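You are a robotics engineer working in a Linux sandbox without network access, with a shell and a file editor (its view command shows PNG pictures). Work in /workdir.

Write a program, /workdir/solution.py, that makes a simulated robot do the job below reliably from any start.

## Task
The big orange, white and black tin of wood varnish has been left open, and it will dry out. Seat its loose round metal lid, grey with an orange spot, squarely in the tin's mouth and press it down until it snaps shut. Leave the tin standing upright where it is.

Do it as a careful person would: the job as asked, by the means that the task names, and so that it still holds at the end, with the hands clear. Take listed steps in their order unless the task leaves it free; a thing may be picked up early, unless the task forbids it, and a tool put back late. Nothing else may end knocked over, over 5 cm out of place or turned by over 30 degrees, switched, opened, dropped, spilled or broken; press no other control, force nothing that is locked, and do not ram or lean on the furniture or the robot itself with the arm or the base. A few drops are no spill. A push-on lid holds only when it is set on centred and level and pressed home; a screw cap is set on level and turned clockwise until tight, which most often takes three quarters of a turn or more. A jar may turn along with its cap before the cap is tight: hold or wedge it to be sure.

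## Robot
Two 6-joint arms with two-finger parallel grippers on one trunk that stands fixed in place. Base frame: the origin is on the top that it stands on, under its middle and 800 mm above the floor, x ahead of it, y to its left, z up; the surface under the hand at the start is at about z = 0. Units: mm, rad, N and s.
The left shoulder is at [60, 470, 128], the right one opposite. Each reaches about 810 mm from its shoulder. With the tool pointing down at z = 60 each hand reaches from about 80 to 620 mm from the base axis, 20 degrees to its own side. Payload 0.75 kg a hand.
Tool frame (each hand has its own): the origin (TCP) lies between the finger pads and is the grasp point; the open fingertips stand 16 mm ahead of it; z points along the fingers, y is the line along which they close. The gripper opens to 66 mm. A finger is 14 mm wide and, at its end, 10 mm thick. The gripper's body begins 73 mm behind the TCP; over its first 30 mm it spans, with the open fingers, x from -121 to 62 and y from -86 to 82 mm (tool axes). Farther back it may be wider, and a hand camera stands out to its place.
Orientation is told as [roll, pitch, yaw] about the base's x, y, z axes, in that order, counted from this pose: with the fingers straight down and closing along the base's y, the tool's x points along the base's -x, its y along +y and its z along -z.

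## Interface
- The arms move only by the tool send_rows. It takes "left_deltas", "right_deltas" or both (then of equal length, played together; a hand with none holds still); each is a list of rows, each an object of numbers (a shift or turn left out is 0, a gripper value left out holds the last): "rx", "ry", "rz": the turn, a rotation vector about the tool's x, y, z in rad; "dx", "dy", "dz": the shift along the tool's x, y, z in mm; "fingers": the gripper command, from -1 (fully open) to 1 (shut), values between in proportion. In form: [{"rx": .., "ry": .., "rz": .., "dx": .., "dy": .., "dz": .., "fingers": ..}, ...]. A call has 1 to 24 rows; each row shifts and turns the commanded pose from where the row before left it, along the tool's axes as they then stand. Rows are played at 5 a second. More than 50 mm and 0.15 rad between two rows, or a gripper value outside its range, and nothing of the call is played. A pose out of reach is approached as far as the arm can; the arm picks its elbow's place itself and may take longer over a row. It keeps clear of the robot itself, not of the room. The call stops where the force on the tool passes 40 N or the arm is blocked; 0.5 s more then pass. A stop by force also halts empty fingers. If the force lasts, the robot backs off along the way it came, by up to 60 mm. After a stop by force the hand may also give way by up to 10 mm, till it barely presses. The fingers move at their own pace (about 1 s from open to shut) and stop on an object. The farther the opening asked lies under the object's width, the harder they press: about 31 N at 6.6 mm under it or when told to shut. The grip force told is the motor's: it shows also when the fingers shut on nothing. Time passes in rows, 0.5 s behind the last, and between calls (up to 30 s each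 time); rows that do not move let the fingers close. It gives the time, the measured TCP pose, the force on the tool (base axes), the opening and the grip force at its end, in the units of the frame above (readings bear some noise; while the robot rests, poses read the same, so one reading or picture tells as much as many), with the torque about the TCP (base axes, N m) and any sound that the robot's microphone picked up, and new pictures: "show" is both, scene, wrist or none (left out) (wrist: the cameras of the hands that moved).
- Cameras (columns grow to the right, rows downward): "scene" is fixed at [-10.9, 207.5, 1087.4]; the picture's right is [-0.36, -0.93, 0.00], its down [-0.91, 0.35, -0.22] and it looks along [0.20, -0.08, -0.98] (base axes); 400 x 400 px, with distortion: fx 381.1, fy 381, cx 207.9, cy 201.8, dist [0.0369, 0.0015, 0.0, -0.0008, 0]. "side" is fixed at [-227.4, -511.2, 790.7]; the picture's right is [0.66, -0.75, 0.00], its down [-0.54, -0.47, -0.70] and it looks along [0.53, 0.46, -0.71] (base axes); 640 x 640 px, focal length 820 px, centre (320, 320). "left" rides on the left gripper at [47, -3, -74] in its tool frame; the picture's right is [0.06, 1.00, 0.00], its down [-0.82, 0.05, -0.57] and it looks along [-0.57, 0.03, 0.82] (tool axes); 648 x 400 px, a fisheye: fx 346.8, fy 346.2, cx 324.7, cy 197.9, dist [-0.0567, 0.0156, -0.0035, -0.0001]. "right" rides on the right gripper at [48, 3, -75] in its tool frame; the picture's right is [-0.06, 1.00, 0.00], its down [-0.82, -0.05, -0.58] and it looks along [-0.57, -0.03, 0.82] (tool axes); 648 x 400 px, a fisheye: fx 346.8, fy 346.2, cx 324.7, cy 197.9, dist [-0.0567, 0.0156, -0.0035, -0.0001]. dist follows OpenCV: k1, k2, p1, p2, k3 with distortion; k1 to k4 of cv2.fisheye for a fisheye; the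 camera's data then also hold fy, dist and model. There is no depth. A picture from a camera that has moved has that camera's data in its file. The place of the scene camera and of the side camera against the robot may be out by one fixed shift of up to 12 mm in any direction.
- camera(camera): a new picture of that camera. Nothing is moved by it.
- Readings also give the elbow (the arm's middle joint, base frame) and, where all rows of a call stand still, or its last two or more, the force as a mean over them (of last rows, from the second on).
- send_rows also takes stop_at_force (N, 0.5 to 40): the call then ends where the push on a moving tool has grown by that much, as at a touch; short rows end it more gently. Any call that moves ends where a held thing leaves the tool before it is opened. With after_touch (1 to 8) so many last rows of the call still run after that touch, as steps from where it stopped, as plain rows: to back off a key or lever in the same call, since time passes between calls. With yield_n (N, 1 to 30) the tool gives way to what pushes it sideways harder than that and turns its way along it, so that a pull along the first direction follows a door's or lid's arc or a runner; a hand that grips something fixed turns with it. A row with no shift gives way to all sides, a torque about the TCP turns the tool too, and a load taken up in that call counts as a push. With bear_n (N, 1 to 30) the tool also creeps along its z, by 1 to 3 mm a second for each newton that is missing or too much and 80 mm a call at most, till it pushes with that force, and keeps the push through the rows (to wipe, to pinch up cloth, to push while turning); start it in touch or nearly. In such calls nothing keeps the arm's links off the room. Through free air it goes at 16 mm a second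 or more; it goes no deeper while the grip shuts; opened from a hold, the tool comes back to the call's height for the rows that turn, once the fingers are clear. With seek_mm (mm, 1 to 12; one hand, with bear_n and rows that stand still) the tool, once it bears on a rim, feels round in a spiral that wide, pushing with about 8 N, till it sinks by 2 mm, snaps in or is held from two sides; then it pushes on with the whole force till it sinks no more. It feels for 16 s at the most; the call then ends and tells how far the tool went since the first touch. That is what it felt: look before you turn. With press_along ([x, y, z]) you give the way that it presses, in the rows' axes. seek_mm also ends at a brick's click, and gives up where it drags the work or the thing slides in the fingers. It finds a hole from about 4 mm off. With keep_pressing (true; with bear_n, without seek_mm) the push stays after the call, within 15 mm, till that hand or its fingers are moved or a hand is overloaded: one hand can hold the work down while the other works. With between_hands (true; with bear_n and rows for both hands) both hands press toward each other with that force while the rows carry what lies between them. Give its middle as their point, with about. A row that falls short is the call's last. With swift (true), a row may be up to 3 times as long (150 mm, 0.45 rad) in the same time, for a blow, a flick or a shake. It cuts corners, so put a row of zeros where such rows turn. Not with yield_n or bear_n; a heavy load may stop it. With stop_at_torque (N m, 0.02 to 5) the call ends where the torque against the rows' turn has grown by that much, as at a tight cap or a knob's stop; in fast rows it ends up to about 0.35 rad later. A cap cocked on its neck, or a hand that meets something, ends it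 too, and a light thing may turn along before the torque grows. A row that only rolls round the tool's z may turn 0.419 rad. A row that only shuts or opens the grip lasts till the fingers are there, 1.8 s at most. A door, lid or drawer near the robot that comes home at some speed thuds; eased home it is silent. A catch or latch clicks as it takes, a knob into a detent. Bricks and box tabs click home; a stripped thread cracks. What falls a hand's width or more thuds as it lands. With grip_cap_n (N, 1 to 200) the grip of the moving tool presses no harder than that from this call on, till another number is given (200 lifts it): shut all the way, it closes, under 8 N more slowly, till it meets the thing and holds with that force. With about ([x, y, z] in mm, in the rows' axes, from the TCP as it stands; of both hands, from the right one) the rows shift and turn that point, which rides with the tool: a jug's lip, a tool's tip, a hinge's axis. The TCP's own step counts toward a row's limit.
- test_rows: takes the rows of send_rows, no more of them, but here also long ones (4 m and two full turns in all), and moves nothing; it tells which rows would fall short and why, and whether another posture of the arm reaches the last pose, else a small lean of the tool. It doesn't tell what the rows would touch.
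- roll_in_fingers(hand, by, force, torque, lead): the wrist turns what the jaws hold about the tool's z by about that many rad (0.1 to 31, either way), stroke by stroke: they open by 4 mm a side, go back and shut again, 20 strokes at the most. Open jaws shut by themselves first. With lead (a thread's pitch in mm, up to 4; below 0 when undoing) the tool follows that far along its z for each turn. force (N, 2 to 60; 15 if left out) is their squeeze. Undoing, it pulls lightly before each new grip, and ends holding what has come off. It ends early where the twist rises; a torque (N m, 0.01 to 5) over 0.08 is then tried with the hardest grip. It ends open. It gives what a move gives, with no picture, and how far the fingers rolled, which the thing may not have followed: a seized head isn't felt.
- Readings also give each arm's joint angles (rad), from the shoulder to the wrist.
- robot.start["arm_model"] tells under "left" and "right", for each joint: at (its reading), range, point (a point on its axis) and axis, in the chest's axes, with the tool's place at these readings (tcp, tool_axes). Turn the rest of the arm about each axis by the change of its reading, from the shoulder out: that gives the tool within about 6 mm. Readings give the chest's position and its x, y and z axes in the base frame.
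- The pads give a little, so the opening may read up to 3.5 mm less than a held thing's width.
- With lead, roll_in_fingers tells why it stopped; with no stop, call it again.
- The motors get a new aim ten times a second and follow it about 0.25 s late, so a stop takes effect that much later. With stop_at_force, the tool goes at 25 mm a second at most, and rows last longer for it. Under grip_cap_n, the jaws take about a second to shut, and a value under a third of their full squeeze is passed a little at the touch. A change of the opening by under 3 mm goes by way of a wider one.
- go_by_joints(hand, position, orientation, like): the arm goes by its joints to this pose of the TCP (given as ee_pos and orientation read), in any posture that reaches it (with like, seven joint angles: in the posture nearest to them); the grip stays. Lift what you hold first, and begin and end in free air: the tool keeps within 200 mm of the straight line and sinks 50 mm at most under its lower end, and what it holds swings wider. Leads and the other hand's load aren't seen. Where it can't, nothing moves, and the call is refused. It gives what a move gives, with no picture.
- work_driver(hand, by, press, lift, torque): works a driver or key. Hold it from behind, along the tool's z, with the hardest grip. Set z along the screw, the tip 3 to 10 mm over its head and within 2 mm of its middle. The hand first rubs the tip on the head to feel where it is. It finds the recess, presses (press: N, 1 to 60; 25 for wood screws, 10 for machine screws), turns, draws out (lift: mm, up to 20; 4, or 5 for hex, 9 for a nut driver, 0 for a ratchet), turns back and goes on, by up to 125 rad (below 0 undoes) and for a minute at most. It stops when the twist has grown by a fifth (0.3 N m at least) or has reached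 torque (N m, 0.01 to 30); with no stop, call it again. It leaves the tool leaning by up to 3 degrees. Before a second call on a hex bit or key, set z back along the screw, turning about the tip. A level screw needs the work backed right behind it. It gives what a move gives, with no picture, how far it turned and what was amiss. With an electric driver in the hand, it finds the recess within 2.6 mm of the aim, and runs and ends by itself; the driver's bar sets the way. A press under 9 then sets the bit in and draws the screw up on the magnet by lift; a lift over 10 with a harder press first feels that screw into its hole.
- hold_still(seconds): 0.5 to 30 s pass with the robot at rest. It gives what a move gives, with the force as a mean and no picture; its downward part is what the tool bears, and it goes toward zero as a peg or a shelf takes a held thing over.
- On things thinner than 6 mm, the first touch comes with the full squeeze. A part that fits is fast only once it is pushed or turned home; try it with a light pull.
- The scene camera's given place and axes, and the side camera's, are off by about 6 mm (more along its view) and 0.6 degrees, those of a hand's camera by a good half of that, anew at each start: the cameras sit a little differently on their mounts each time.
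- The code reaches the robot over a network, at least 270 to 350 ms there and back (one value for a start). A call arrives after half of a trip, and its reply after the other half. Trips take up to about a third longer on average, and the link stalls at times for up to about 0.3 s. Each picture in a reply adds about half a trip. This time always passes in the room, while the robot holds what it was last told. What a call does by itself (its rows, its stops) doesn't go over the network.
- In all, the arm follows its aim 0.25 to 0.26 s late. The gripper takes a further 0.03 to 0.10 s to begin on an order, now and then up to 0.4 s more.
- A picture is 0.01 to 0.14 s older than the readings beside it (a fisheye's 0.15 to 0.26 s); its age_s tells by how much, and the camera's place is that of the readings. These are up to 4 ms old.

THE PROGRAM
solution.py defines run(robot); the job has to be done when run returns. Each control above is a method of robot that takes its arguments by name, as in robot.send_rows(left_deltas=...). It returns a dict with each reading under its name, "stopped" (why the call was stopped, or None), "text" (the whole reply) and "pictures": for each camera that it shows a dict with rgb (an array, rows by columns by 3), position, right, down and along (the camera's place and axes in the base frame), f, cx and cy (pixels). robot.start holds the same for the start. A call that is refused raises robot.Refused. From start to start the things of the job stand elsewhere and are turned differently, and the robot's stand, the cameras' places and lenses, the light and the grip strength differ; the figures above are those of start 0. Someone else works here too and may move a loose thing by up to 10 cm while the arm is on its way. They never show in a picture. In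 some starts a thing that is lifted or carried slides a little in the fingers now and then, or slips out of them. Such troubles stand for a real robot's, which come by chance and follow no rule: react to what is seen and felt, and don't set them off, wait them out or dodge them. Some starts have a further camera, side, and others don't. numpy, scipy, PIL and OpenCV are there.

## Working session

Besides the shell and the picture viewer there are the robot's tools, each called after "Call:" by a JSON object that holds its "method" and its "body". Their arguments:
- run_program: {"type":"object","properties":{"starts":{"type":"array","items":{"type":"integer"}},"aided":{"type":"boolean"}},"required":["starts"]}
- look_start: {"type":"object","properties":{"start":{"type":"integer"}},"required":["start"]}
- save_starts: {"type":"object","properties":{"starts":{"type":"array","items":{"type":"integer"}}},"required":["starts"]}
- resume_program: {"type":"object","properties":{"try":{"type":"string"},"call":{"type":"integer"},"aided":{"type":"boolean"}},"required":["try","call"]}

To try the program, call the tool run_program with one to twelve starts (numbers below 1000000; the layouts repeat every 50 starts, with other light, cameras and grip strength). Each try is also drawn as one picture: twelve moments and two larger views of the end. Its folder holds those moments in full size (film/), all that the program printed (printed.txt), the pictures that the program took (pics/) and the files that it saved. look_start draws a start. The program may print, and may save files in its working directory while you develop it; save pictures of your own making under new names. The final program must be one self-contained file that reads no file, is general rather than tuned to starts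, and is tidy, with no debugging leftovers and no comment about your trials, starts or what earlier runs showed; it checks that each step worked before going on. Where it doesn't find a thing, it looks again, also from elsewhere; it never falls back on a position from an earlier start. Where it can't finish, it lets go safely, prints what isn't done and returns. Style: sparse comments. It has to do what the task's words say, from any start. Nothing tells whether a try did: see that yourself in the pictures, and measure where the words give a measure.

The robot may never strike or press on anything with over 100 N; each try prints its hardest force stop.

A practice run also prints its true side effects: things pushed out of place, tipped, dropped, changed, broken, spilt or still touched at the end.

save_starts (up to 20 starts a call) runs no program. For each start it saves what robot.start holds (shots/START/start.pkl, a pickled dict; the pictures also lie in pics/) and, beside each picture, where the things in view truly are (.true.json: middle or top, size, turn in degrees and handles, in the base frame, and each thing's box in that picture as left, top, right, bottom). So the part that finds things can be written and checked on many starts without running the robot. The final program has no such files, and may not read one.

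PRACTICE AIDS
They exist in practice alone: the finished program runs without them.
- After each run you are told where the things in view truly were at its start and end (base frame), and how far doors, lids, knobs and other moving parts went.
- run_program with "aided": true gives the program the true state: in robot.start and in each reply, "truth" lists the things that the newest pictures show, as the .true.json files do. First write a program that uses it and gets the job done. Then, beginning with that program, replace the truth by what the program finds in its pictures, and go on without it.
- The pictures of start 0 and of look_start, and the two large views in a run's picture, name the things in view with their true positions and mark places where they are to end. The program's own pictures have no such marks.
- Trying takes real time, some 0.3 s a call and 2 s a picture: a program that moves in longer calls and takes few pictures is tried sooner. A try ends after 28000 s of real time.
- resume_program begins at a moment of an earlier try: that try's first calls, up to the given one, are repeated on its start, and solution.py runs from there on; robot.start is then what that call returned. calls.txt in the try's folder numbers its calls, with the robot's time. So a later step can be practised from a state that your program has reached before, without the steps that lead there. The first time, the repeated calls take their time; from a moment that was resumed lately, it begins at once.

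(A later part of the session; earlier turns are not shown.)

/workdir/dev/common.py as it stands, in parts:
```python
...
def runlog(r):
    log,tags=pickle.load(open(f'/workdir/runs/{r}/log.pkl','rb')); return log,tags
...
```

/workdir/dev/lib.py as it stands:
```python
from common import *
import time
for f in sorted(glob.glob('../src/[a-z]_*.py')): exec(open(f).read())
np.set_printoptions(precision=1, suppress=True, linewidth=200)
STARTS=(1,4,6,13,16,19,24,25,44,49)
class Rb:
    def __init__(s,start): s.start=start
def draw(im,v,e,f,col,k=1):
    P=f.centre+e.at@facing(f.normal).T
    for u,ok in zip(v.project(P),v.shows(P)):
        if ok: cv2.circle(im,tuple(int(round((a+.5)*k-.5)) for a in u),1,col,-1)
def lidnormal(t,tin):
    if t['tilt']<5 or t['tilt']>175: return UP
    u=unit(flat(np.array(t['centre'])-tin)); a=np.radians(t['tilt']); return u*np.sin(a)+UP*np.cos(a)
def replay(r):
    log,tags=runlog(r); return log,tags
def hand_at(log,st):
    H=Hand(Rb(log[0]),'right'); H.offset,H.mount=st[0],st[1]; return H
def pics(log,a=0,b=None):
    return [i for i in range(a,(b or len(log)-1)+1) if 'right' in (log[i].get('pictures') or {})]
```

```bash
cd /workdir/dev; cat > x3.py <<'E'
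from lib import *
log,tags=runlog('029_start147')
for i in range(0,7):
    rep=log[i]; print(i,rep.get('time_s'),rep.get('left_ee_pos'),rep.get('left_orientation'),rep.get('left_ft_force'),rep.get('left_elbow'))
seen={}
for i,rep in enumerate(log):
    for t in rep.get('truth') or []:
        seen.setdefault(t['name'],[]).append((i,t['centre'],t.get('size'),t.get('tilt')))
for n,v in seen.items():
    c,s=v[0][1],v[0][2]
    if s and c[2]+s[2]/2>80 or 'brush' in n: print(n,v[0],v[-1][:2])
E
python3 x3.py; ls ../runs/029_start147/pics | head; ls ../runs/029_start147/film
```

```text
0 0.0 [290.1, -0.6, 226.8] [0.014, 0.005, -0.002] [0.2, 0.0, -0.5] [177.1, 232.8, 285.3]
1 5.7 [359.3, 392.3, 320.3] [-0.018, 0.009, 0.0] [11.8, -3.4, 9.5] [79.1, 465.2, 433.8]
2 7.5 [309.9, 454.2, 306.3] [-0.023, 0.005, 0.0] [10.2, -2.2, 8.6] [20.5, 470.6, 431.6]
3 8.8 [309.7, 451.5, 306.8] [-0.014, 0.0, -0.002] [5.4, 0.9, 0.8] [19.7, 471.4, 428.2]
4 10.8 [309.5, 451.3, 307.1] [-0.014, -0.001, -0.002] [6.1, 1.1, 1.1] [23.5, 469.1, 433.1]
5 None None None None None
6 18.0 [309.0, 451.2, 307.4] [-0.014, -0.004, -0.004] [4.4, 0.9, 0.8] [16.8, 468.5, 428.1]
wood varnish tin (0, [105.0, -170.0, 59.0], [106.0, 106.0, 117.0], 0) (85, [107.0, -174.0, 59.0])
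rinsing glass (0, [265.0, 55.0, 46.0], [80.0, 78.0, 92.0], 0) (83, [267.0, 61.0, 46.0])
model table (0, [310.0, 175.0, 51.0], [118.0, 82.0, 101.0], 0) (85, [310.0, 175.0, 51.0])
red art brush (0, [425.0, 15.0, 5.0], [225.0, 9.0, 10.0], 0) (0, [425.0, 15.0, 5.0])
blue art brush (0, [430.0, 55.0, 5.0], [225.0, 9.0, 10.0], 0) (0, [430.0, 55.0, 5.0])
small wooden chair (4, [627.0, -681.0, 165.0], [72.0, 90.0, 170.0], 0) (85, [627.0, -681.0, 165.0])
000_left.json
000_left.png
000_right.json
000_right.png
000_scene.json
000_scene.png
000_side.json
000_side.png
006_scene.json
006_scene.png
00_0s.png
01_11s.png
02_32s.png
03_48s.png
04_70s.png
05_89s.png
06_108s.png
07_124s.png
08_150s.png
09_170s.png
10_206s.png
11_221s.png
```

View /workdir/runs/029_start147/film.png

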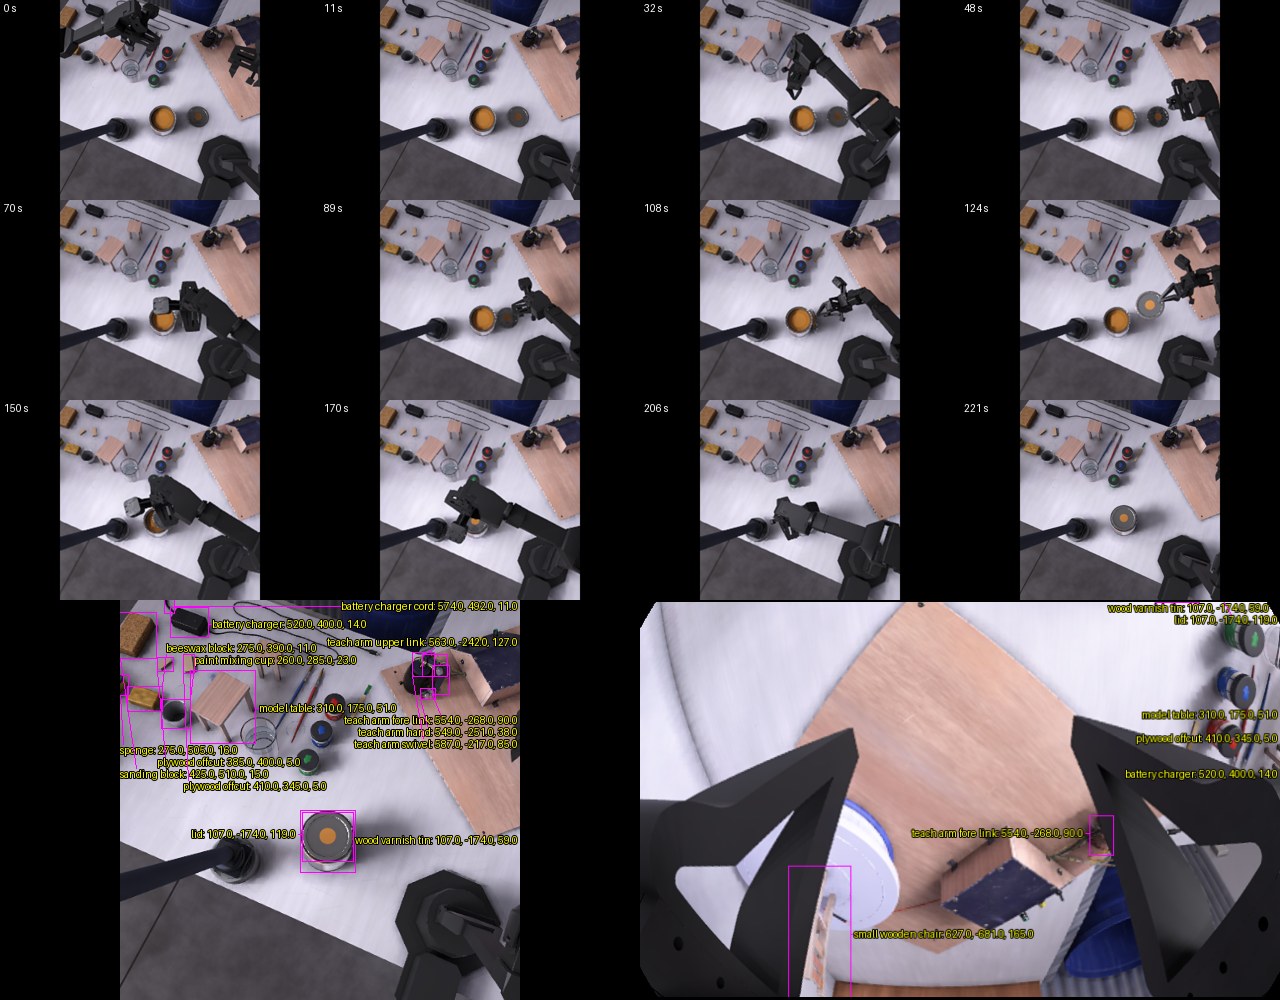

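Call:
{"method": "run_program", "body": {"starts": [247,1302,2453,3604,4757,5909,7012,8165,9316,10467,11618,12773]}}

```text
start 247: the program ran to its end; ended at 216 s after 83 calls; force stops 0; side effects: none; picture: runs/032_start247/film.png
truly, at the start (base frame, mm): wood varnish tin middle [105.0, -170.0, 59.0], turned -142.0 degrees; sanding block middle [425.0, 510.0, 15.0], turned -176.0 degrees; plywood offcut middle [385.0, 400.0, 5.0], turned 160.0 degrees; sponge middle [275.0, 505.0, 16.0]; battery charger middle [520.0, 400.0, 14.0], turned -90.0 degrees; plywood offcut middle [410.0, 345.0, 5.0], turned -145.0 degrees; beeswax block middle [275.0, 390.0, 11.0], turned -85.0 degrees; battery charger plug middle [628.0, 515.0, 78.0], turned -90.0 degrees; battery charger cord middle [574.0, 492.0, 11.0]; red elbow wire middle [557.0, -252.0, 147.0]; lid middle [200.0, -305.0, 2.0], turned 180.0 degrees; paint mixing cup middle [260.0, 285.0, 23.0], turned -180.0 degrees; teach arm fore link middle [554.0, -267.0, 90.0], turned to 0.0 degrees (shut 0.0, open 100.0); teach arm upper link middle [563.0, -242.0, 127.0], turned to -0.0 degrees (shut 0.0, open 60.0); model table middle [310.0, 175.0, 51.0], turned 172.0 degrees; red wrist wire middle [540.0, -256.0, 48.0]
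truly, at the end (base frame, mm): wood varnish tin middle [108.0, -175.0, 59.0], turned -139.0 degrees; sponge middle [275.0, 505.0, 16.0]; beeswax block middle [275.0, 390.0, 11.0], turned -85.0 degrees; plywood offcut middle [385.0, 400.0, 5.0], turned 160.0 degrees; sanding block middle [425.0, 510.0, 15.0], turned -176.0 degrees; paint mixing cup middle [260.0, 285.0, 23.0], turned -180.0 degrees; plywood offcut middle [410.0, 345.0, 5.0], turned -145.0 degrees; model table middle [310.0, 175.0, 51.0], turned 172.0 degrees; red elbow wire middle [557.0, -252.0, 147.0]; battery charger middle [520.0, 400.0, 14.0], turned -90.0 degrees; teach arm upper link middle [563.0, -242.0, 127.0], turned to -0.0 degrees (shut 0.0, open 60.0); teach arm fore link middle [554.0, -267.0, 90.0], turned to 0.0 degrees (shut 0.0, open 100.0); lid middle [108.0, -175.0, 119.0], turned -166.0 degrees; battery charger plug middle [628.0, 515.0, 78.0], turned -90.0 degrees; red wrist wire middle [540.0, -256.0, 48.0]; battery charger cord middle [574.0, 492.0, 11.0]
truly, parts that move: teach arm fore link turns from 0 (shut) to 100 (open) degrees: 0 at the start, 0 to 0 on the way, 0 at the end; teach arm upper link turns from 0 (shut) to 60 (open) degrees: -0 at the start, -0 to -0 on the way, -0 at the end; teach arm hand turns from 0 (shut) to 110 (open) degrees: 0 at the start, 0 to 0 on the way, 0 at the end
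The lid is shut, and the tin stands where it stood.
drag rais lay cent pres put_

start 1302: the program ran to its end; ended at 204 s after 80 calls; force stops 0; side effects: none; picture: runs/032_start1302/film.png
truly, at the start (base frame, mm): wood varnish tin middle [117.0, -138.0, 59.0], turned -129.0 degrees; model table middle [310.0, 375.0, 51.0], turned 172.0 degrees; plywood offcut middle [410.0, 545.0, 5.0], turned -145.0 degrees; model stool middle [480.0, 340.0, 38.0], turned -168.0 degrees; paint mixing cup middle [260.0, 485.0, 23.0], turned -180.0 degrees; plywood offcut middle [385.0, 600.0, 5.0], turned 160.0 degrees; beeswax block middle [275.0, 590.0, 11.0], turned -85.0 degrees; battery charger middle [520.0, 600.0, 14.0], turned -90.0 degrees; blue art brush middle [430.0, 255.0, 5.0], turned -3.0 degrees; rinsing glass middle [265.0, 255.0, 46.0], turned 180.0 degrees; sanding block middle [425.0, 710.0, 15.0], turned -176.0 degrees; charging lead middle [602.0, 360.0, 2.0]; sponge middle [275.0, 705.0, 16.0]; red art brush middle [425.0, 215.0, 5.0], turned 3.0 degrees; battery charger cord middle [574.0, 692.0, 11.0]; battery charger plug middle [628.0, 715.0, 78.0], turned -90.0 degrees
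truly, at the end (base frame, mm): wood varnish tin middle [112.0, -139.0, 59.0], turned -131.0 degrees; model table middle [310.0, 375.0, 51.0], turned 172.0 degrees; paint mixing cup middle [260.0, 485.0, 23.0], turned -180.0 degrees; model stool middle [480.0, 340.0, 38.0], turned -168.0 degrees; beeswax block middle [275.0, 590.0, 11.0], turned -85.0 degrees; plywood offcut middle [410.0, 545.0, 5.0], turned -145.0 degrees; rinsing glass middle [265.0, 255.0, 46.0], turned 180.0 degrees; plywood offcut middle [385.0, 600.0, 5.0], turned 160.0 degrees; small wooden chair middle [627.0, -481.0, 165.0], turned 174.0 degrees; blue art brush middle [430.0, 255.0, 5.0], turned -3.0 degrees; sponge middle [275.0, 705.0, 16.0]; battery charger middle [520.0, 600.0, 14.0], turned -90.0 degrees; turntable plate middle [624.0, -491.0, 72.0], turned to 0.0 degrees (shut 0.0, open 90.0); lid middle [112.0, -140.0, 119.0], turned -73.0 degrees; lid of the green paint middle [270.0, 145.0, 45.0], turned 180.0 degrees; lid of the blue paint middle [350.0, 145.0, 45.0], turned 180.0 degrees
truly, parts that move: turntable plate turns from 0 (shut) to 90 (open) degrees: 0 at the start, 0 to 0 on the way, 0 at the end; teach arm fore link turns from 0 (shut) to 100 (open) degrees: 0 at the start, 0 to 0 on the way, 0 at the end; teach arm upper link turns from 0 (shut) to 60 (open) degrees: -0 at the start, -0 to -0 on the way, -0 at the end; teach arm hand turns from 0 (shut) to 110 (open) degrees: 0 at the start, 0 to 0 on the way, 0 at the end; teach arm swivel turns from 0 (shut) to -45 (open) degrees: -0 at the start, -0 to -0 on the way, -0 at the end
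The lid is shut, and the tin stands where it stood.
drag rais lay cent pres put_

start 2453: the program ran to its end; ended at 169 s after 66 calls; force stops 0; side effects: none; picture: runs/032_start2453/film.png
truly, at the start (base frame, mm): wood varnish tin middle [96.0, -159.0, 59.0], turned -33.0 degrees; model table middle [310.0, 325.0, 51.0], turned 172.0 degrees; plywood offcut middle [410.0, 495.0, 5.0], turned -145.0 degrees; plywood offcut middle [385.0, 550.0, 5.0], turned 160.0 degrees; paint mixing cup middle [260.0, 435.0, 23.0], turned 180.0 degrees; beeswax block middle [275.0, 540.0, 11.0], turned -85.0 degrees; battery charger middle [520.0, 550.0, 14.0], turned -90.0 degrees; model stool middle [480.0, 290.0, 38.0], turned -168.0 degrees; small wooden chair middle [627.0, -531.0, 165.0], turned 174.0 degrees; sanding block middle [425.0, 660.0, 15.0], turned -176.0 degrees; sponge middle [275.0, 655.0, 16.0]; turntable plate middle [623.0, -541.0, 72.0], turned to 0.0 degrees (shut 0.0, open 90.0); charging lead middle [603.0, 310.0, 2.0]; blue art brush middle [430.0, 205.0, 5.0], turned -3.0 degrees; rinsing glass middle [265.0, 205.0, 46.0], turned 180.0 degrees; grey elbow wire middle [555.0, -106.0, 146.0]
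truly, at the end (base frame, mm): wood varnish tin middle [100.0, -159.0, 59.0], turned -32.0 degrees; model table middle [310.0, 325.0, 51.0], turned 172.0 degrees; paint mixing cup middle [260.0, 435.0, 23.0], turned 180.0 degrees; beeswax block middle [275.0, 540.0, 11.0], turned -85.0 degrees; plywood offcut middle [410.0, 495.0, 5.0], turned -145.0 degrees; plywood offcut middle [385.0, 550.0, 5.0], turned 160.0 degrees; model stool middle [480.0, 290.0, 38.0], turned -168.0 degrees; sponge middle [275.0, 655.0, 16.0]; small wooden chair middle [627.0, -531.0, 165.0], turned 174.0 degrees; rinsing glass middle [265.0, 205.0, 46.0], turned 180.0 degrees; battery charger middle [520.0, 550.0, 14.0], turned -90.0 degrees; sanding block middle [425.0, 660.0, 15.0], turned -176.0 degrees; lid middle [100.0, -159.0, 119.0], turned 20.0 degrees; turntable plate middle [623.0, -541.0, 72.0], turned to 0.0 degrees (shut 0.0, open 90.0); blue art brush middle [430.0, 205.0, 5.0], turned -3.0 degrees; red art brush middle [425.0, 165.0, 5.0], turned 3.0 degrees
truly, parts that move: turntable plate turns from 0 (shut) to 90 (open) degrees: 0 at the start, 0 to 0 on the way, 0 at the end; teach arm fore link turns from 0 (shut) to 100 (open) degrees: 0 at the start, 0 to 0 on the way, 0 at the end; teach arm hand turns from 0 (shut) to 110 (open) degrees: 0 at the start, 0 to 0 on the way, 0 at the end; teach arm upper link turns from 0 (shut) to 60 (open) degrees: -0 at the start, -0 to -0 on the way, -0 at the end
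The lid is shut, and the tin stands where it stood.
rais lay cent pres put_

start 3604: the program ran to its end; ended at 206 s after 78 calls; force stops 0; side effects: none; picture: runs/032_start3604/film.png
truly, at the start (base frame, mm): wood varnish tin middle [143.0, -152.0, 59.0], turned 91.0 degrees; model table middle [310.0, 375.0, 51.0], turned 172.0 degrees; model stool middle [480.0, 340.0, 38.0], turned -168.0 degrees; plywood offcut middle [410.0, 545.0, 5.0], turned -145.0 degrees; paint mixing cup middle [260.0, 485.0, 23.0], turned 180.0 degrees; plywood offcut middle [385.0, 600.0, 5.0], turned 160.0 degrees; beeswax block middle [275.0, 590.0, 11.0], turned -85.0 degrees; battery charger middle [520.0, 600.0, 14.0], turned -90.0 degrees; blue art brush middle [430.0, 255.0, 5.0], turned -3.0 degrees; small wooden chair middle [627.0, -481.0, 165.0], turned 174.0 degrees; rinsing glass middle [265.0, 255.0, 46.0], turned 180.0 degrees; sanding block middle [425.0, 710.0, 15.0], turned -176.0 degrees; charging lead middle [603.0, 360.0, 2.0]; sponge middle [275.0, 705.0, 16.0]; red art brush middle [425.0, 215.0, 5.0], turned 3.0 degrees; turntable plate middle [623.0, -491.0, 72.0], turned to 0.0 degrees (shut 0.0, open 90.0)
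truly, at the end (base frame, mm): wood varnish tin middle [142.0, -149.0, 59.0], turned 94.0 degrees; model table middle [310.0, 375.0, 51.0], turned 172.0 degrees; paint mixing cup middle [260.0, 485.0, 23.0], turned 180.0 degrees; beeswax block middle [275.0, 590.0, 11.0], turned -85.0 degrees; model stool middle [480.0, 340.0, 38.0], turned -168.0 degrees; plywood offcut middle [410.0, 545.0, 5.0], turned -145.0 degrees; rinsing glass middle [265.0, 255.0, 46.0], turned 180.0 degrees; small wooden chair middle [627.0, -481.0, 165.0], turned 174.0 degrees; plywood offcut middle [385.0, 600.0, 5.0], turned 160.0 degrees; turntable plate middle [623.0, -491.0, 72.0], turned to 0.0 degrees (shut 0.0, open 90.0); sponge middle [275.0, 705.0, 16.0]; blue art brush middle [430.0, 255.0, 5.0], turned -3.0 degrees; battery charger middle [520.0, 600.0, 14.0], turned -90.0 degrees; lid middle [142.0, -149.0, 119.0], turned -113.0 degrees; lid of the green paint middle [270.0, 145.0, 45.0], turned 180.0 degrees; lid of the blue paint middle [350.0, 145.0, 45.0], turned 180.0 degrees
truly, parts that move: turntable plate turns from 0 (shut) to 90 (open) degrees: 0 at the start, 0 to 0 on the way, 0 at the end; teach arm fore link turns from 0 (shut) to 100 (open) degrees: 0 at the start, 0 to 0 on the way, 0 at the end; teach arm upper link turns from 0 (shut) to 60 (open) degrees: -0 at the start, -0 to -0 on the way, -0 at the end; teach arm hand turns from 0 (shut) to 110 (open) degrees: 0 at the start, 0 to 0 on the way, 0 at the end; teach arm swivel turns from 0 (shut) to -45 (open) degrees: -0 at the start, -0 to -0 on the way, -0 at the end
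The lid is shut, and the tin stands where it stood.
drag rais lay cent pres put_

start 4757: the program ran to its end; ended at 208 s after 83 calls; force stops 0; side effects: none; picture: runs/032_start4757/film.png
truly, at the start (base frame, mm): wood varnish tin middle [118.0, -207.0, 59.0], turned -39.0 degrees; sanding block middle [425.0, 510.0, 15.0], turned -176.0 degrees; plywood offcut middle [385.0, 400.0, 5.0], turned 160.0 degrees; sponge middle [275.0, 505.0, 16.0]; battery charger plug middle [628.0, 515.0, 78.0], turned -90.0 degrees; battery charger middle [520.0, 400.0, 14.0], turned -90.0 degrees; plywood offcut middle [410.0, 345.0, 5.0], turned -145.0 degrees; beeswax block middle [275.0, 390.0, 11.0], turned -85.0 degrees; lid middle [200.0, -305.0, 2.0], turned 180.0 degrees; teach arm upper link middle [563.0, -242.0, 127.0], turned to -0.0 degrees (shut 0.0, open 60.0); teach arm fore link middle [554.0, -268.0, 90.0], turned to 0.0 degrees (shut 0.0, open 100.0); battery charger cord middle [574.0, 492.0, 11.0]; paint mixing cup middle [260.0, 285.0, 23.0], turned 180.0 degrees; teach arm hand middle [549.0, -251.0, 38.0], turned to 0.0 degrees (shut 0.0, open 110.0); teach arm swivel middle [587.0, -217.0, 85.0], turned to -0.0 degrees (shut 0.0, open -45.0); model table middle [310.0, 175.0, 51.0], turned 172.0 degrees
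truly, at the end (base frame, mm): wood varnish tin middle [117.0, -208.0, 59.0], turned -37.0 degrees; sponge middle [275.0, 505.0, 16.0]; beeswax block middle [275.0, 390.0, 11.0], turned -85.0 degrees; plywood offcut middle [385.0, 400.0, 5.0], turned 160.0 degrees; sanding block middle [425.0, 510.0, 15.0], turned -176.0 degrees; paint mixing cup middle [260.0, 285.0, 23.0], turned 180.0 degrees; plywood offcut middle [410.0, 345.0, 5.0], turned -145.0 degrees; model table middle [310.0, 175.0, 51.0], turned 172.0 degrees; lid middle [117.0, -209.0, 119.0], turned -164.0 degrees; teach arm upper link middle [563.0, -242.0, 127.0], turned to -0.0 degrees (shut 0.0, open 60.0); teach arm fore link middle [554.0, -268.0, 90.0], turned to 0.0 degrees (shut 0.0, open 100.0); battery charger middle [520.0, 400.0, 14.0], turned -90.0 degrees; battery charger plug middle [628.0, 515.0, 78.0], turned -90.0 degrees; teach arm hand middle [549.0, -251.0, 38.0], turned to 0.0 degrees (shut 0.0, open 110.0); battery charger cord middle [574.0, 492.0, 11.0]; small wooden chair middle [627.0, -681.0, 165.0], turned 174.0 degrees
truly, parts that move: teach arm upper link turns from 0 (shut) to 60 (open) degrees: -0 at the start, -0 to -0 on the way, -0 at the end; teach arm fore link turns from 0 (shut) to 100 (open) degrees: 0 at the start, 0 to 0 on the way, 0 at the end; teach arm hand turns from 0 (shut) to 110 (open) degrees: 0 at the start, 0 to 0 on the way, 0 at the end; teach arm swivel turns from 0 (shut) to -45 (open) degrees: -0 at the start, -0 to -0 on the way, -0 at the end
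The lid is shut, and the tin stands where it stood.
drag rais lay cent pres put_

start 5909: the program ran to its end; ended at 224 s after 84 calls; force stops 0; side effects: none; picture: runs/032_start5909/film.png
truly, at the start (base frame, mm): wood varnish tin middle [166.0, -93.0, 59.0], turned 70.0 degrees; plywood offcut middle [410.0, 495.0, 5.0], turned -145.0 degrees; model table middle [310.0, 325.0, 51.0], turned 172.0 degrees; plywood offcut middle [385.0, 550.0, 5.0], turned 160.0 degrees; paint mixing cup middle [260.0, 435.0, 23.0], turned -180.0 degrees; beeswax block middle [275.0, 540.0, 11.0], turned -85.0 degrees; battery charger middle [520.0, 550.0, 14.0], turned -90.0 degrees; model stool middle [480.0, 290.0, 38.0], turned -168.0 degrees; sanding block middle [425.0, 660.0, 15.0], turned -176.0 degrees; sponge middle [275.0, 655.0, 16.0]; battery charger cord middle [574.0, 642.0, 11.0]; battery charger plug middle [628.0, 665.0, 78.0], turned -90.0 degrees; charging lead middle [602.0, 310.0, 2.0]; blue art brush middle [430.0, 205.0, 5.0], turned -3.0 degrees; rinsing glass middle [265.0, 205.0, 46.0], turned 180.0 degrees; lid middle [243.0, -209.0, 2.0], turned -105.0 degrees
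truly, at the end (base frame, mm): wood varnish tin middle [166.0, -97.0, 59.0], turned 68.0 degrees; model table middle [310.0, 325.0, 51.0], turned 172.0 degrees; paint mixing cup middle [260.0, 435.0, 23.0], turned -180.0 degrees; beeswax block middle [275.0, 540.0, 11.0], turned -85.0 degrees; plywood offcut middle [410.0, 495.0, 5.0], turned -145.0 degrees; plywood offcut middle [385.0, 550.0, 5.0], turned 160.0 degrees; model stool middle [480.0, 290.0, 38.0], turned -168.0 degrees; sponge middle [275.0, 655.0, 16.0]; small wooden chair middle [627.0, -531.0, 165.0], turned 174.0 degrees; rinsing glass middle [265.0, 205.0, 46.0], turned 180.0 degrees; battery charger middle [520.0, 550.0, 14.0], turned -90.0 degrees; sanding block middle [425.0, 660.0, 15.0], turned -176.0 degrees; turntable plate middle [624.0, -541.0, 72.0], turned to 0.0 degrees (shut 0.0, open 90.0); lid middle [166.0, -97.0, 119.0], turned -99.0 degrees; blue art brush middle [430.0, 205.0, 5.0], turned -3.0 degrees; red art brush middle [425.0, 165.0, 5.0], turned 3.0 degrees
truly, parts that move: teach arm upper link turns from 0 (shut) to 60 (open) degrees: -0 at the start, -0 to -0 on the way, -0 at the end; teach arm fore link turns from 0 (shut) to 100 (open) degrees: 0 at the start, 0 to 0 on the way, 0 at the end; turntable plate turns from 0 (shut) to 90 (open) degrees: 0 at the start, 0 to 0 on the way, 0 at the end; teach arm hand turns from 0 (shut) to 110 (open) degrees: 0 at the start, 0 to 0 on the way, 0 at the end; teach arm swivel turns from 0 (shut) to -45 (open) degrees: -0 at the start, -0 to -0 on the way, -0 at the end
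The lid is shut, and the tin stands where it stood.
drag rais lay cent pres put_

start 7012: the program ran to its end; ended at 273 s after 104 calls; force stops 0; side effects: none; picture: runs/032_start7012/film.png
truly, at the start (base frame, mm): wood varnish tin middle [62.0, -122.0, 59.0], turned -81.0 degrees; plywood offcut middle [410.0, 495.0, 5.0], turned -145.0 degrees; model table middle [310.0, 325.0, 51.0], turned 172.0 degrees; plywood offcut middle [385.0, 550.0, 5.0], turned 160.0 degrees; paint mixing cup middle [260.0, 435.0, 23.0], turned -180.0 degrees; beeswax block middle [275.0, 540.0, 11.0], turned -85.0 degrees; battery charger middle [520.0, 550.0, 14.0], turned -90.0 degrees; model stool middle [480.0, 290.0, 38.0], turned -168.0 degrees; sanding block middle [425.0, 660.0, 15.0], turned -176.0 degrees; sponge middle [275.0, 655.0, 16.0]; battery charger cord middle [574.0, 642.0, 11.0]; charging lead middle [602.0, 310.0, 2.0]; blue art brush middle [430.0, 205.0, 5.0], turned -3.0 degrees; rinsing glass middle [265.0, 205.0, 46.0], turned 180.0 degrees; red art brush middle [425.0, 165.0, 5.0], turned 3.0 degrees; lid middle [200.0, -155.0, 2.0], turned 180.0 degrees
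truly, at the end (base frame, mm): wood varnish tin middle [63.0, -122.0, 59.0], turned -83.0 degrees; model table middle [310.0, 325.0, 51.0], turned 172.0 degrees; paint mixing cup middle [260.0, 435.0, 23.0], turned -180.0 degrees; beeswax block middle [275.0, 540.0, 11.0], turned -85.0 degrees; plywood offcut middle [410.0, 495.0, 5.0], turned -145.0 degrees; plywood offcut middle [385.0, 550.0, 5.0], turned 160.0 degrees; model stool middle [480.0, 290.0, 38.0], turned -168.0 degrees; small wooden chair middle [627.0, -531.0, 165.0], turned 174.0 degrees; sponge middle [275.0, 655.0, 16.0]; rinsing glass middle [265.0, 205.0, 46.0], turned 180.0 degrees; battery charger middle [520.0, 550.0, 14.0], turned -90.0 degrees; sanding block middle [425.0, 660.0, 15.0], turned -176.0 degrees; turntable plate middle [624.0, -541.0, 72.0], turned to 0.0 degrees (shut 0.0, open 90.0); blue art brush middle [430.0, 205.0, 5.0], turned -3.0 degrees; red art brush middle [425.0, 165.0, 5.0], turned 3.0 degrees; lid of the green paint middle [270.0, 95.0, 45.0], turned 180.0 degrees
truly, parts that move: teach arm upper link turns from 0 (shut) to 60 (open) degrees: -0 at the start, -0 to -0 on the way, -0 at the end; teach arm fore link turns from 0 (shut) to 100 (open) degrees: 0 at the start, 0 to 0 on the way, 0 at the end; turntable plate turns from 0 (shut) to 90 (open) degrees: 0 at the start, 0 to 0 on the way, 0 at the end; teach arm hand turns from 0 (shut) to 110 (open) degrees: 0 at the start, 0 to 0 on the way, 0 at the end
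The lid is shut, and the tin stands where it stood.
drag rais lay cent pres put_ put_ put_

start 8165: the program ran to its end; ended at 198 s after 77 calls; force stops 0; side effects: none; picture: runs/032_start8165/film.png
truly, at the start (base frame, mm): wood varnish tin middle [162.0, -164.0, 59.0], turned -94.0 degrees; model table middle [310.0, 425.0, 51.0], turned 172.0 degrees; model stool middle [480.0, 390.0, 38.0], turned -168.0 degrees; plywood offcut middle [410.0, 595.0, 5.0], turned -145.0 degrees; paint mixing cup middle [260.0, 535.0, 23.0], turned -180.0 degrees; blue art brush middle [430.0, 305.0, 5.0], turned -3.0 degrees; plywood offcut middle [385.0, 650.0, 5.0], turned 160.0 degrees; rinsing glass middle [265.0, 305.0, 46.0], turned 180.0 degrees; beeswax block middle [275.0, 640.0, 11.0], turned -85.0 degrees; red art brush middle [425.0, 265.0, 5.0], turned 3.0 degrees; battery charger middle [520.0, 650.0, 14.0], turned -90.0 degrees; charging lead middle [602.0, 410.0, 2.0]; lid of the red paint middle [430.0, 195.0, 45.0], turned 180.0 degrees; lid of the blue paint middle [350.0, 195.0, 45.0], turned 180.0 degrees; pot of red paint middle [430.0, 195.0, 24.0], turned 180.0 degrees; pot of blue paint middle [350.0, 195.0, 24.0], turned 180.0 degrees
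truly, at the end (base frame, mm): wood varnish tin middle [163.0, -161.0, 59.0], turned -90.0 degrees; model table middle [310.0, 425.0, 51.0], turned 172.0 degrees; paint mixing cup middle [260.0, 535.0, 23.0], turned -180.0 degrees; rinsing glass middle [265.0, 305.0, 46.0], turned 180.0 degrees; model stool middle [480.0, 390.0, 38.0], turned -168.0 degrees; small wooden chair middle [627.0, -431.0, 165.0], turned 174.0 degrees; plywood offcut middle [410.0, 595.0, 5.0], turned -145.0 degrees; beeswax block middle [275.0, 640.0, 11.0], turned -85.0 degrees; blue art brush middle [430.0, 305.0, 5.0], turned -3.0 degrees; lid of the green paint middle [270.0, 195.0, 45.0], turned 180.0 degrees; lid of the blue paint middle [350.0, 195.0, 45.0], turned 180.0 degrees; lid middle [163.0, -161.0, 119.0], turned -26.0 degrees; plywood offcut middle [385.0, 650.0, 5.0], turned 160.0 degrees; red art brush middle [425.0, 265.0, 5.0], turned 3.0 degrees; lid of the red paint middle [430.0, 195.0, 45.0], turned 180.0 degrees; pot of green paint middle [270.0, 195.0, 24.0], turned 180.0 degrees
truly, parts that move: teach arm fore link turns from 0 (shut) to 100 (open) degrees: 0 at the start, 0 to 0 on the way, 0 at the end; teach arm upper link turns from 0 (shut) to 60 (open) degrees: -0 at the start, -0 to -0 on the way, -0 at the end; teach arm hand turns from 0 (shut) to 110 (open) degrees: 0 at the start, 0 to 0 on the way, 0 at the end; teach arm swivel turns from 0 (shut) to -45 (open) degrees: -0 at the start, -0 to -0 on the way, -0 at the end
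The lid is shut, and the tin stands where it stood.
drag rais lay cent pres put_

start 9316: the program ran to its end; ended at 258 s after 101 calls; force stops 0; side effects: none; picture: runs/032_start9316/film.png
truly, at the start (base frame, mm): wood varnish tin middle [145.0, -128.0, 59.0], turned -155.0 degrees; model table middle [310.0, 325.0, 51.0], turned 172.0 degrees; plywood offcut middle [410.0, 495.0, 5.0], turned -145.0 degrees; plywood offcut middle [385.0, 550.0, 5.0], turned 160.0 degrees; paint mixing cup middle [260.0, 435.0, 23.0], turned -180.0 degrees; model stool middle [480.0, 290.0, 38.0], turned -168.0 degrees; beeswax block middle [275.0, 540.0, 11.0], turned -85.0 degrees; battery charger middle [520.0, 550.0, 14.0], turned -90.0 degrees; small wooden chair middle [627.0, -531.0, 165.0], turned 174.0 degrees; sanding block middle [425.0, 660.0, 15.0], turned -176.0 degrees; sponge middle [275.0, 655.0, 16.0]; turntable plate middle [624.0, -541.0, 72.0], turned to 0.0 degrees (shut 0.0, open 90.0); battery charger plug middle [628.0, 665.0, 78.0], turned -90.0 degrees; battery charger cord middle [574.0, 642.0, 11.0]; lid middle [260.0, -211.0, 2.0], turned -68.0 degrees; charging lead middle [602.0, 310.0, 2.0]
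truly, at the end (base frame, mm): wood varnish tin middle [145.0, -132.0, 59.0], turned -154.0 degrees; model table middle [310.0, 325.0, 51.0], turned 172.0 degrees; paint mixing cup middle [260.0, 435.0, 23.0], turned -180.0 degrees; beeswax block middle [275.0, 540.0, 11.0], turned -85.0 degrees; plywood offcut middle [410.0, 495.0, 5.0], turned -145.0 degrees; plywood offcut middle [385.0, 550.0, 5.0], turned 160.0 degrees; model stool middle [480.0, 290.0, 38.0], turned -168.0 degrees; sponge middle [275.0, 655.0, 16.0]; small wooden chair middle [627.0, -531.0, 165.0], turned 174.0 degrees; rinsing glass middle [265.0, 205.0, 46.0], turned 180.0 degrees; battery charger middle [520.0, 550.0, 14.0], turned -90.0 degrees; sanding block middle [425.0, 660.0, 15.0], turned -176.0 degrees; lid middle [145.0, -132.0, 119.0], turned -139.0 degrees; turntable plate middle [624.0, -541.0, 72.0], turned to 0.0 degrees (shut 0.0, open 90.0); blue art brush middle [430.0, 205.0, 5.0], turned -3.0 degrees; red art brush middle [425.0, 165.0, 5.0], turned 3.0 degrees
truly, parts that move: turntable plate turns from 0 (shut) to 90 (open) degrees: 0 at the start, 0 to 0 on the way, 0 at the end; teach arm fore link turns from 0 (shut) to 100 (open) degrees: 0 at the start, 0 to 0 on the way, 0 at the end; teach arm upper link turns from 0 (shut) to 60 (open) degrees: -0 at the start, -0 to -0 on the way, -0 at the end; teach arm hand turns from 0 (shut) to 110 (open) degrees: 0 at the start, 0 to 0 on the way, 0 at the end; teach arm swivel turns from 0 (shut) to -45 (open) degrees: -0 at the start, -0 to -0 on the way, -0 at the end
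The lid is shut, and the tin stands where it stood.
drag drag rais lay cent pres put_

start 10467: the program ran to its end; ended at 205 s after 81 calls; force stops 0; side effects: none; picture: runs/032_start10467/film.png
truly, at the start (base frame, mm): wood varnish tin middle [128.0, -110.0, 59.0], turned 141.0 degrees; plywood offcut middle [410.0, 445.0, 5.0], turned -145.0 degrees; plywood offcut middle [385.0, 500.0, 5.0], turned 160.0 degrees; battery charger middle [520.0, 500.0, 14.0], turned -90.0 degrees; beeswax block middle [275.0, 490.0, 11.0], turned -85.0 degrees; model table middle [310.0, 275.0, 51.0], turned 172.0 degrees; sanding block middle [425.0, 610.0, 15.0], turned -176.0 degrees; paint mixing cup middle [260.0, 385.0, 23.0], turned 180.0 degrees; sponge middle [275.0, 605.0, 16.0]; model stool middle [480.0, 240.0, 38.0], turned -168.0 degrees; battery charger plug middle [628.0, 615.0, 78.0], turned -90.0 degrees; battery charger cord middle [574.0, 592.0, 11.0]; lid middle [200.0, -205.0, 2.0], turned 180.0 degrees; teach arm fore link middle [554.0, -168.0, 90.0], turned to 0.0 degrees (shut 0.0, open 100.0); teach arm upper link middle [563.0, -142.0, 127.0], turned to -0.0 degrees (shut 0.0, open 60.0); small wooden chair middle [627.0, -581.0, 165.0], turned 174.0 degrees
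truly, at the end (base frame, mm): wood varnish tin middle [128.0, -108.0, 59.0], turned 139.0 degrees; model table middle [310.0, 275.0, 51.0], turned 172.0 degrees; paint mixing cup middle [260.0, 385.0, 23.0], turned 180.0 degrees; beeswax block middle [275.0, 490.0, 11.0], turned -85.0 degrees; plywood offcut middle [385.0, 500.0, 5.0], turned 160.0 degrees; plywood offcut middle [410.0, 445.0, 5.0], turned -145.0 degrees; sponge middle [275.0, 605.0, 16.0]; sanding block middle [425.0, 610.0, 15.0], turned -176.0 degrees; battery charger middle [520.0, 500.0, 14.0], turned -90.0 degrees; model stool middle [480.0, 240.0, 38.0], turned -168.0 degrees; small wooden chair middle [627.0, -581.0, 165.0], turned 174.0 degrees; rinsing glass middle [265.0, 155.0, 46.0], turned 180.0 degrees; turntable plate middle [623.0, -591.0, 72.0], turned to 0.0 degrees (shut 0.0, open 90.0); battery charger plug middle [628.0, 615.0, 78.0], turned -90.0 degrees; lid middle [128.0, -108.0, 119.0], turned 175.0 degrees; battery charger cord middle [574.0, 592.0, 11.0]
truly, parts that move: teach arm fore link turns from 0 (shut) to 100 (open) degrees: 0 at the start, 0 to 0 on the way, 0 at the end; teach arm upper link turns from 0 (shut) to 60 (open) degrees: -0 at the start, -0 to -0 on the way, -0 at the end; teach arm hand turns from 0 (shut) to 110 (open) degrees: 0 at the start, 0 to 0 on the way, 0 at the end; turntable plate turns from 0 (shut) to 90 (open) degrees: 0 at the start, 0 to 0 on the way, 0 at the end
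The lid is shut, and the tin stands where it stood.
rais lay cent pres put_ put_

start 11618: the program ran to its end; ended at 180 s after 70 calls; force stops 0; side effects: none; picture: runs/032_start11618/film.png
truly, at the start (base frame, mm): wood varnish tin middle [91.0, -203.0, 59.0], turned -59.0 degrees; plywood offcut middle [410.0, 445.0, 5.0], turned -145.0 degrees; plywood offcut middle [385.0, 500.0, 5.0], turned 160.0 degrees; model table middle [310.0, 275.0, 51.0], turned 172.0 degrees; battery charger middle [520.0, 500.0, 14.0], turned -90.0 degrees; beeswax block middle [275.0, 490.0, 11.0], turned -85.0 degrees; sanding block middle [425.0, 610.0, 15.0], turned -176.0 degrees; paint mixing cup middle [260.0, 385.0, 23.0], turned 180.0 degrees; sponge middle [275.0, 605.0, 16.0]; lid middle [200.0, -205.0, 2.0], turned 180.0 degrees; model stool middle [480.0, 240.0, 38.0], turned -168.0 degrees; battery charger plug middle [628.0, 615.0, 78.0], turned -90.0 degrees; battery charger cord middle [574.0, 592.0, 11.0]; teach arm fore link middle [554.0, -168.0, 90.0], turned to 0.0 degrees (shut 0.0, open 100.0); teach arm upper link middle [563.0, -142.0, 127.0], turned to -0.0 degrees (shut 0.0, open 60.0); red wrist wire middle [540.0, -156.0, 48.0]
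truly, at the end (base frame, mm): wood varnish tin middle [88.0, -202.0, 59.0], turned -57.0 degrees; model table middle [310.0, 275.0, 51.0], turned 172.0 degrees; paint mixing cup middle [260.0, 385.0, 23.0], turned 180.0 degrees; beeswax block middle [275.0, 490.0, 11.0], turned -85.0 degrees; plywood offcut middle [385.0, 500.0, 5.0], turned 160.0 degrees; plywood offcut middle [410.0, 445.0, 5.0], turned -145.0 degrees; sponge middle [275.0, 605.0, 16.0]; sanding block middle [425.0, 610.0, 15.0], turned -176.0 degrees; battery charger middle [520.0, 500.0, 14.0], turned -90.0 degrees; model stool middle [480.0, 240.0, 38.0], turned -168.0 degrees; small wooden chair middle [627.0, -581.0, 165.0], turned 174.0 degrees; lid middle [88.0, -202.0, 119.0], turned 164.0 degrees; rinsing glass middle [265.0, 155.0, 46.0], turned 180.0 degrees; turntable plate middle [623.0, -591.0, 72.0], turned to 0.0 degrees (shut 0.0, open 90.0); battery charger plug middle [628.0, 615.0, 78.0], turned -90.0 degrees; battery charger cord middle [574.0, 592.0, 11.0]
truly, parts that move: teach arm fore link turns from 0 (shut) to 100 (open) degrees: 0 at the start, 0 to 0 on the way, 0 at the end; teach arm upper link turns from 0 (shut) to 60 (open) degrees: -0 at the start, -0 to -0 on the way, -0 at the end; teach arm hand turns from 0 (shut) to 110 (open) degrees: 0 at the start, 0 to 0 on the way, 0 at the end; teach arm swivel turns from 0 (shut) to -45 (open) degrees: -0 at the start, -0 to -0 on the way, -0 at the end; turntable plate turns from 0 (shut) to 90 (open) degrees: 0 at the start, 0 to 0 on the way, 0 at the end
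The lid is shut, and the tin stands where it stood.
rais lay cent pres put_

start 12773: the program ran to its end; ended at 204 s after 82 calls; force stops 0; side effects: none; picture: runs/032_start12773/film.png
truly, at the start (base frame, mm): wood varnish tin middle [133.0, -91.0, 59.0], turned -79.0 degrees; model table middle [310.0, 375.0, 51.0], turned 172.0 degrees; model stool middle [480.0, 340.0, 38.0], turned -168.0 degrees; plywood offcut middle [410.0, 545.0, 5.0], turned -145.0 degrees; paint mixing cup middle [260.0, 485.0, 23.0], turned 180.0 degrees; plywood offcut middle [385.0, 600.0, 5.0], turned 160.0 degrees; beeswax block middle [275.0, 590.0, 11.0], turned -85.0 degrees; battery charger middle [520.0, 600.0, 14.0], turned -90.0 degrees; small wooden chair middle [627.0, -481.0, 165.0], turned 174.0 degrees; blue art brush middle [430.0, 255.0, 5.0], turned -3.0 degrees; rinsing glass middle [265.0, 255.0, 46.0], turned 180.0 degrees; sanding block middle [425.0, 710.0, 15.0], turned -176.0 degrees; charging lead middle [603.0, 360.0, 2.0]; turntable plate middle [623.0, -491.0, 72.0], turned to 0.0 degrees (shut 0.0, open 90.0); sponge middle [275.0, 705.0, 16.0]; red art brush middle [425.0, 215.0, 5.0], turned 3.0 degrees
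truly, at the end (base frame, mm): wood varnish tin middle [136.0, -93.0, 59.0], turned -81.0 degrees; model table middle [310.0, 375.0, 51.0], turned 172.0 degrees; paint mixing cup middle [260.0, 485.0, 23.0], turned 180.0 degrees; model stool middle [480.0, 340.0, 38.0], turned -168.0 degrees; beeswax block middle [275.0, 590.0, 11.0], turned -85.0 degrees; plywood offcut middle [410.0, 545.0, 5.0], turned -145.0 degrees; rinsing glass middle [265.0, 255.0, 46.0], turned 180.0 degrees; plywood offcut middle [385.0, 600.0, 5.0], turned 160.0 degrees; small wooden chair middle [627.0, -481.0, 165.0], turned 174.0 degrees; blue art brush middle [430.0, 255.0, 5.0], turned -3.0 degrees; sponge middle [275.0, 705.0, 16.0]; turntable plate middle [623.0, -491.0, 72.0], turned to 0.0 degrees (shut 0.0, open 90.0); battery charger middle [520.0, 600.0, 14.0], turned -90.0 degrees; lid of the green paint middle [270.0, 145.0, 45.0], turned 180.0 degrees; lid of the blue paint middle [350.0, 145.0, 45.0], turned 180.0 degrees; red art brush middle [425.0, 215.0, 5.0], turned 3.0 degrees
truly, parts that move: turntable plate turns from 0 (shut) to 90 (open) degrees: 0 at the start, 0 to 0 on the way, 0 at the end; teach arm fore link turns from 0 (shut) to 100 (open) degrees: 0 at the start, 0 to 0 on the way, 0 at the end; teach arm upper link turns from 0 (shut) to 60 (open) degrees: -0 at the start, -0 to -0 on the way, -0 at the end; teach arm hand turns from 0 (shut) to 110 (open) degrees: 0 at the start, 0 to 0 on the way, 0 at the end; teach arm swivel turns from 0 (shut) to -45 (open) degrees: -0 at the start, -0 to -0 on the way, -0 at the end
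The lid is shut, and the tin stands where it stood.
drag rais lay cent pres put_
```

```bash
cd /workdir; for r in 7012 10467 1302 4757; do echo == $r; grep -v look_close runs/032_start$r/stages.txt; done; grep -c snap runs/032*/stages.txt
```

```text
== 7012
prepare 7 off [-0.  -0.5 -0.7  2.9  1.1  1.6]
survey 9 F [139.2 -31.1   3. ] t1 home [1.8 0.8]
drag 18 
survey 21 F [113.1 -24.    3. ] t0 home [-0.5  1.6]
raise_flat 38 open 2.5
lay 47 
survey 50 F [ 18.9 -19.2 120. ] t0 home [-22.6   4.4]
centre 56 
survey 58 F [ -0.4  -0.5 120. ] t0 home [-27.7  11.5]
HEARD 68 snap
press 73 
survey 75 F [ -0.1   0.2 120. ] t0 home [-28.7  10.5]
put_back 81 
survey 83 F [ -0.4   0.2 120. ] t1 home [-4.1 19.5]
put_back 89 
survey 91 F [ -0.    0.5 120. ] t0 home [-14.5   2.9]
put_back 99 
survey 101 F [ -0.3   0.6 120. ] t0 home [0.7 1. ]
== 10467
prepare 7 off [ 0.  -0.2 -0.3 -0.3  0.   2.5]
survey 10 F [ 71.  -94.1   3. ] t1 home [2.4 1.8]
raise_flat 28 open 2.4
lay 37 
survey 40 F [ 14.  -30.7 120. ] t1 home [-9.  18.5]
centre 46 
survey 48 F [ -0.2   0.1 120. ] t0 home [-9.9 24.3]
HEARD 55 snap
press 61 
survey 63 F [ -0.4   0.4 120. ] t0 home [-10.5  24.8]
put_back 70 
survey 72 F [ -0.4   0.4 120. ] t1 home [-0.6 -8.3]
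put_back 78 
survey 80 F [ -0.3   0.5 120. ] t0 home [-0.4  1.2]
== 1302
prepare 7 off [-0.   0.1 -0.5 -4.4 -0.2  2.8]
survey 8 B [144.7  30.2   3. ] t0 home [1.4 0.9]
drag 17 
survey 19 B [118.    7.3   3. ] t0 home [1.2 1.4]
raise_flat 36 open 2.2
lay 46 
survey 49 F [ 13.6 -26.8 120. ] t0 home [-15.3  -0.7]
HEARD 53 snap
centre 55 
survey 57 F [  0.2  -0.1 120. ] t0 home [-17.8   4.3]
press 68 
survey 70 F [  0.2  -0.1 120. ] t0 home [-18.4   5.2]
put_back 76 
survey 78 F [  0.5  -0.1 120. ] t0 home [-0.1 -0.3]
== 4757
prepare 7 off [-0.  -0.4 -0.2 -0.2  2.1  1. ]
survey 9 F [ 81.5 -99.2   3. ] t0 home [ 0.3 -1.2]
drag 19 
survey 21 F [ 73.  -84.7   3. ] t0 home [ 0.7 -1. ]
raise_flat 39 open 2.3
lay 48 
survey 50 F [ 23.7 -21.7 120. ] t0 home [-14.2  15.5]
HEARD 54 snap
centre 56 
survey 58 F [ -0.   -0.1 120. ] t0 home [-19.3  21.2]
press 70 
survey 72 F [  0.1  -0.2 120. ] t0 home [-19.6  21.5]
put_back 79 
survey 81 F [  0.3  -0.2 120. ] t0 home [-1.9 -2.2]
runs/032_start10467/stages.txt:1
runs/032_start11618/stages.txt:1
runs/032_start12773/stages.txt:1
runs/032_start1302/stages.txt:1
runs/032_start2453/stages.txt:1
runs/032_start247/stages.txt:1
runs/032_start3604/stages.txt:1
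runs/032_start4757/stages.txt:1
runs/032_start5909/stages.txt:1
runs/032_start7012/stages.txt:1
runs/032_start8165/stages.txt:1
runs/032_start9316/stages.txt:1
```

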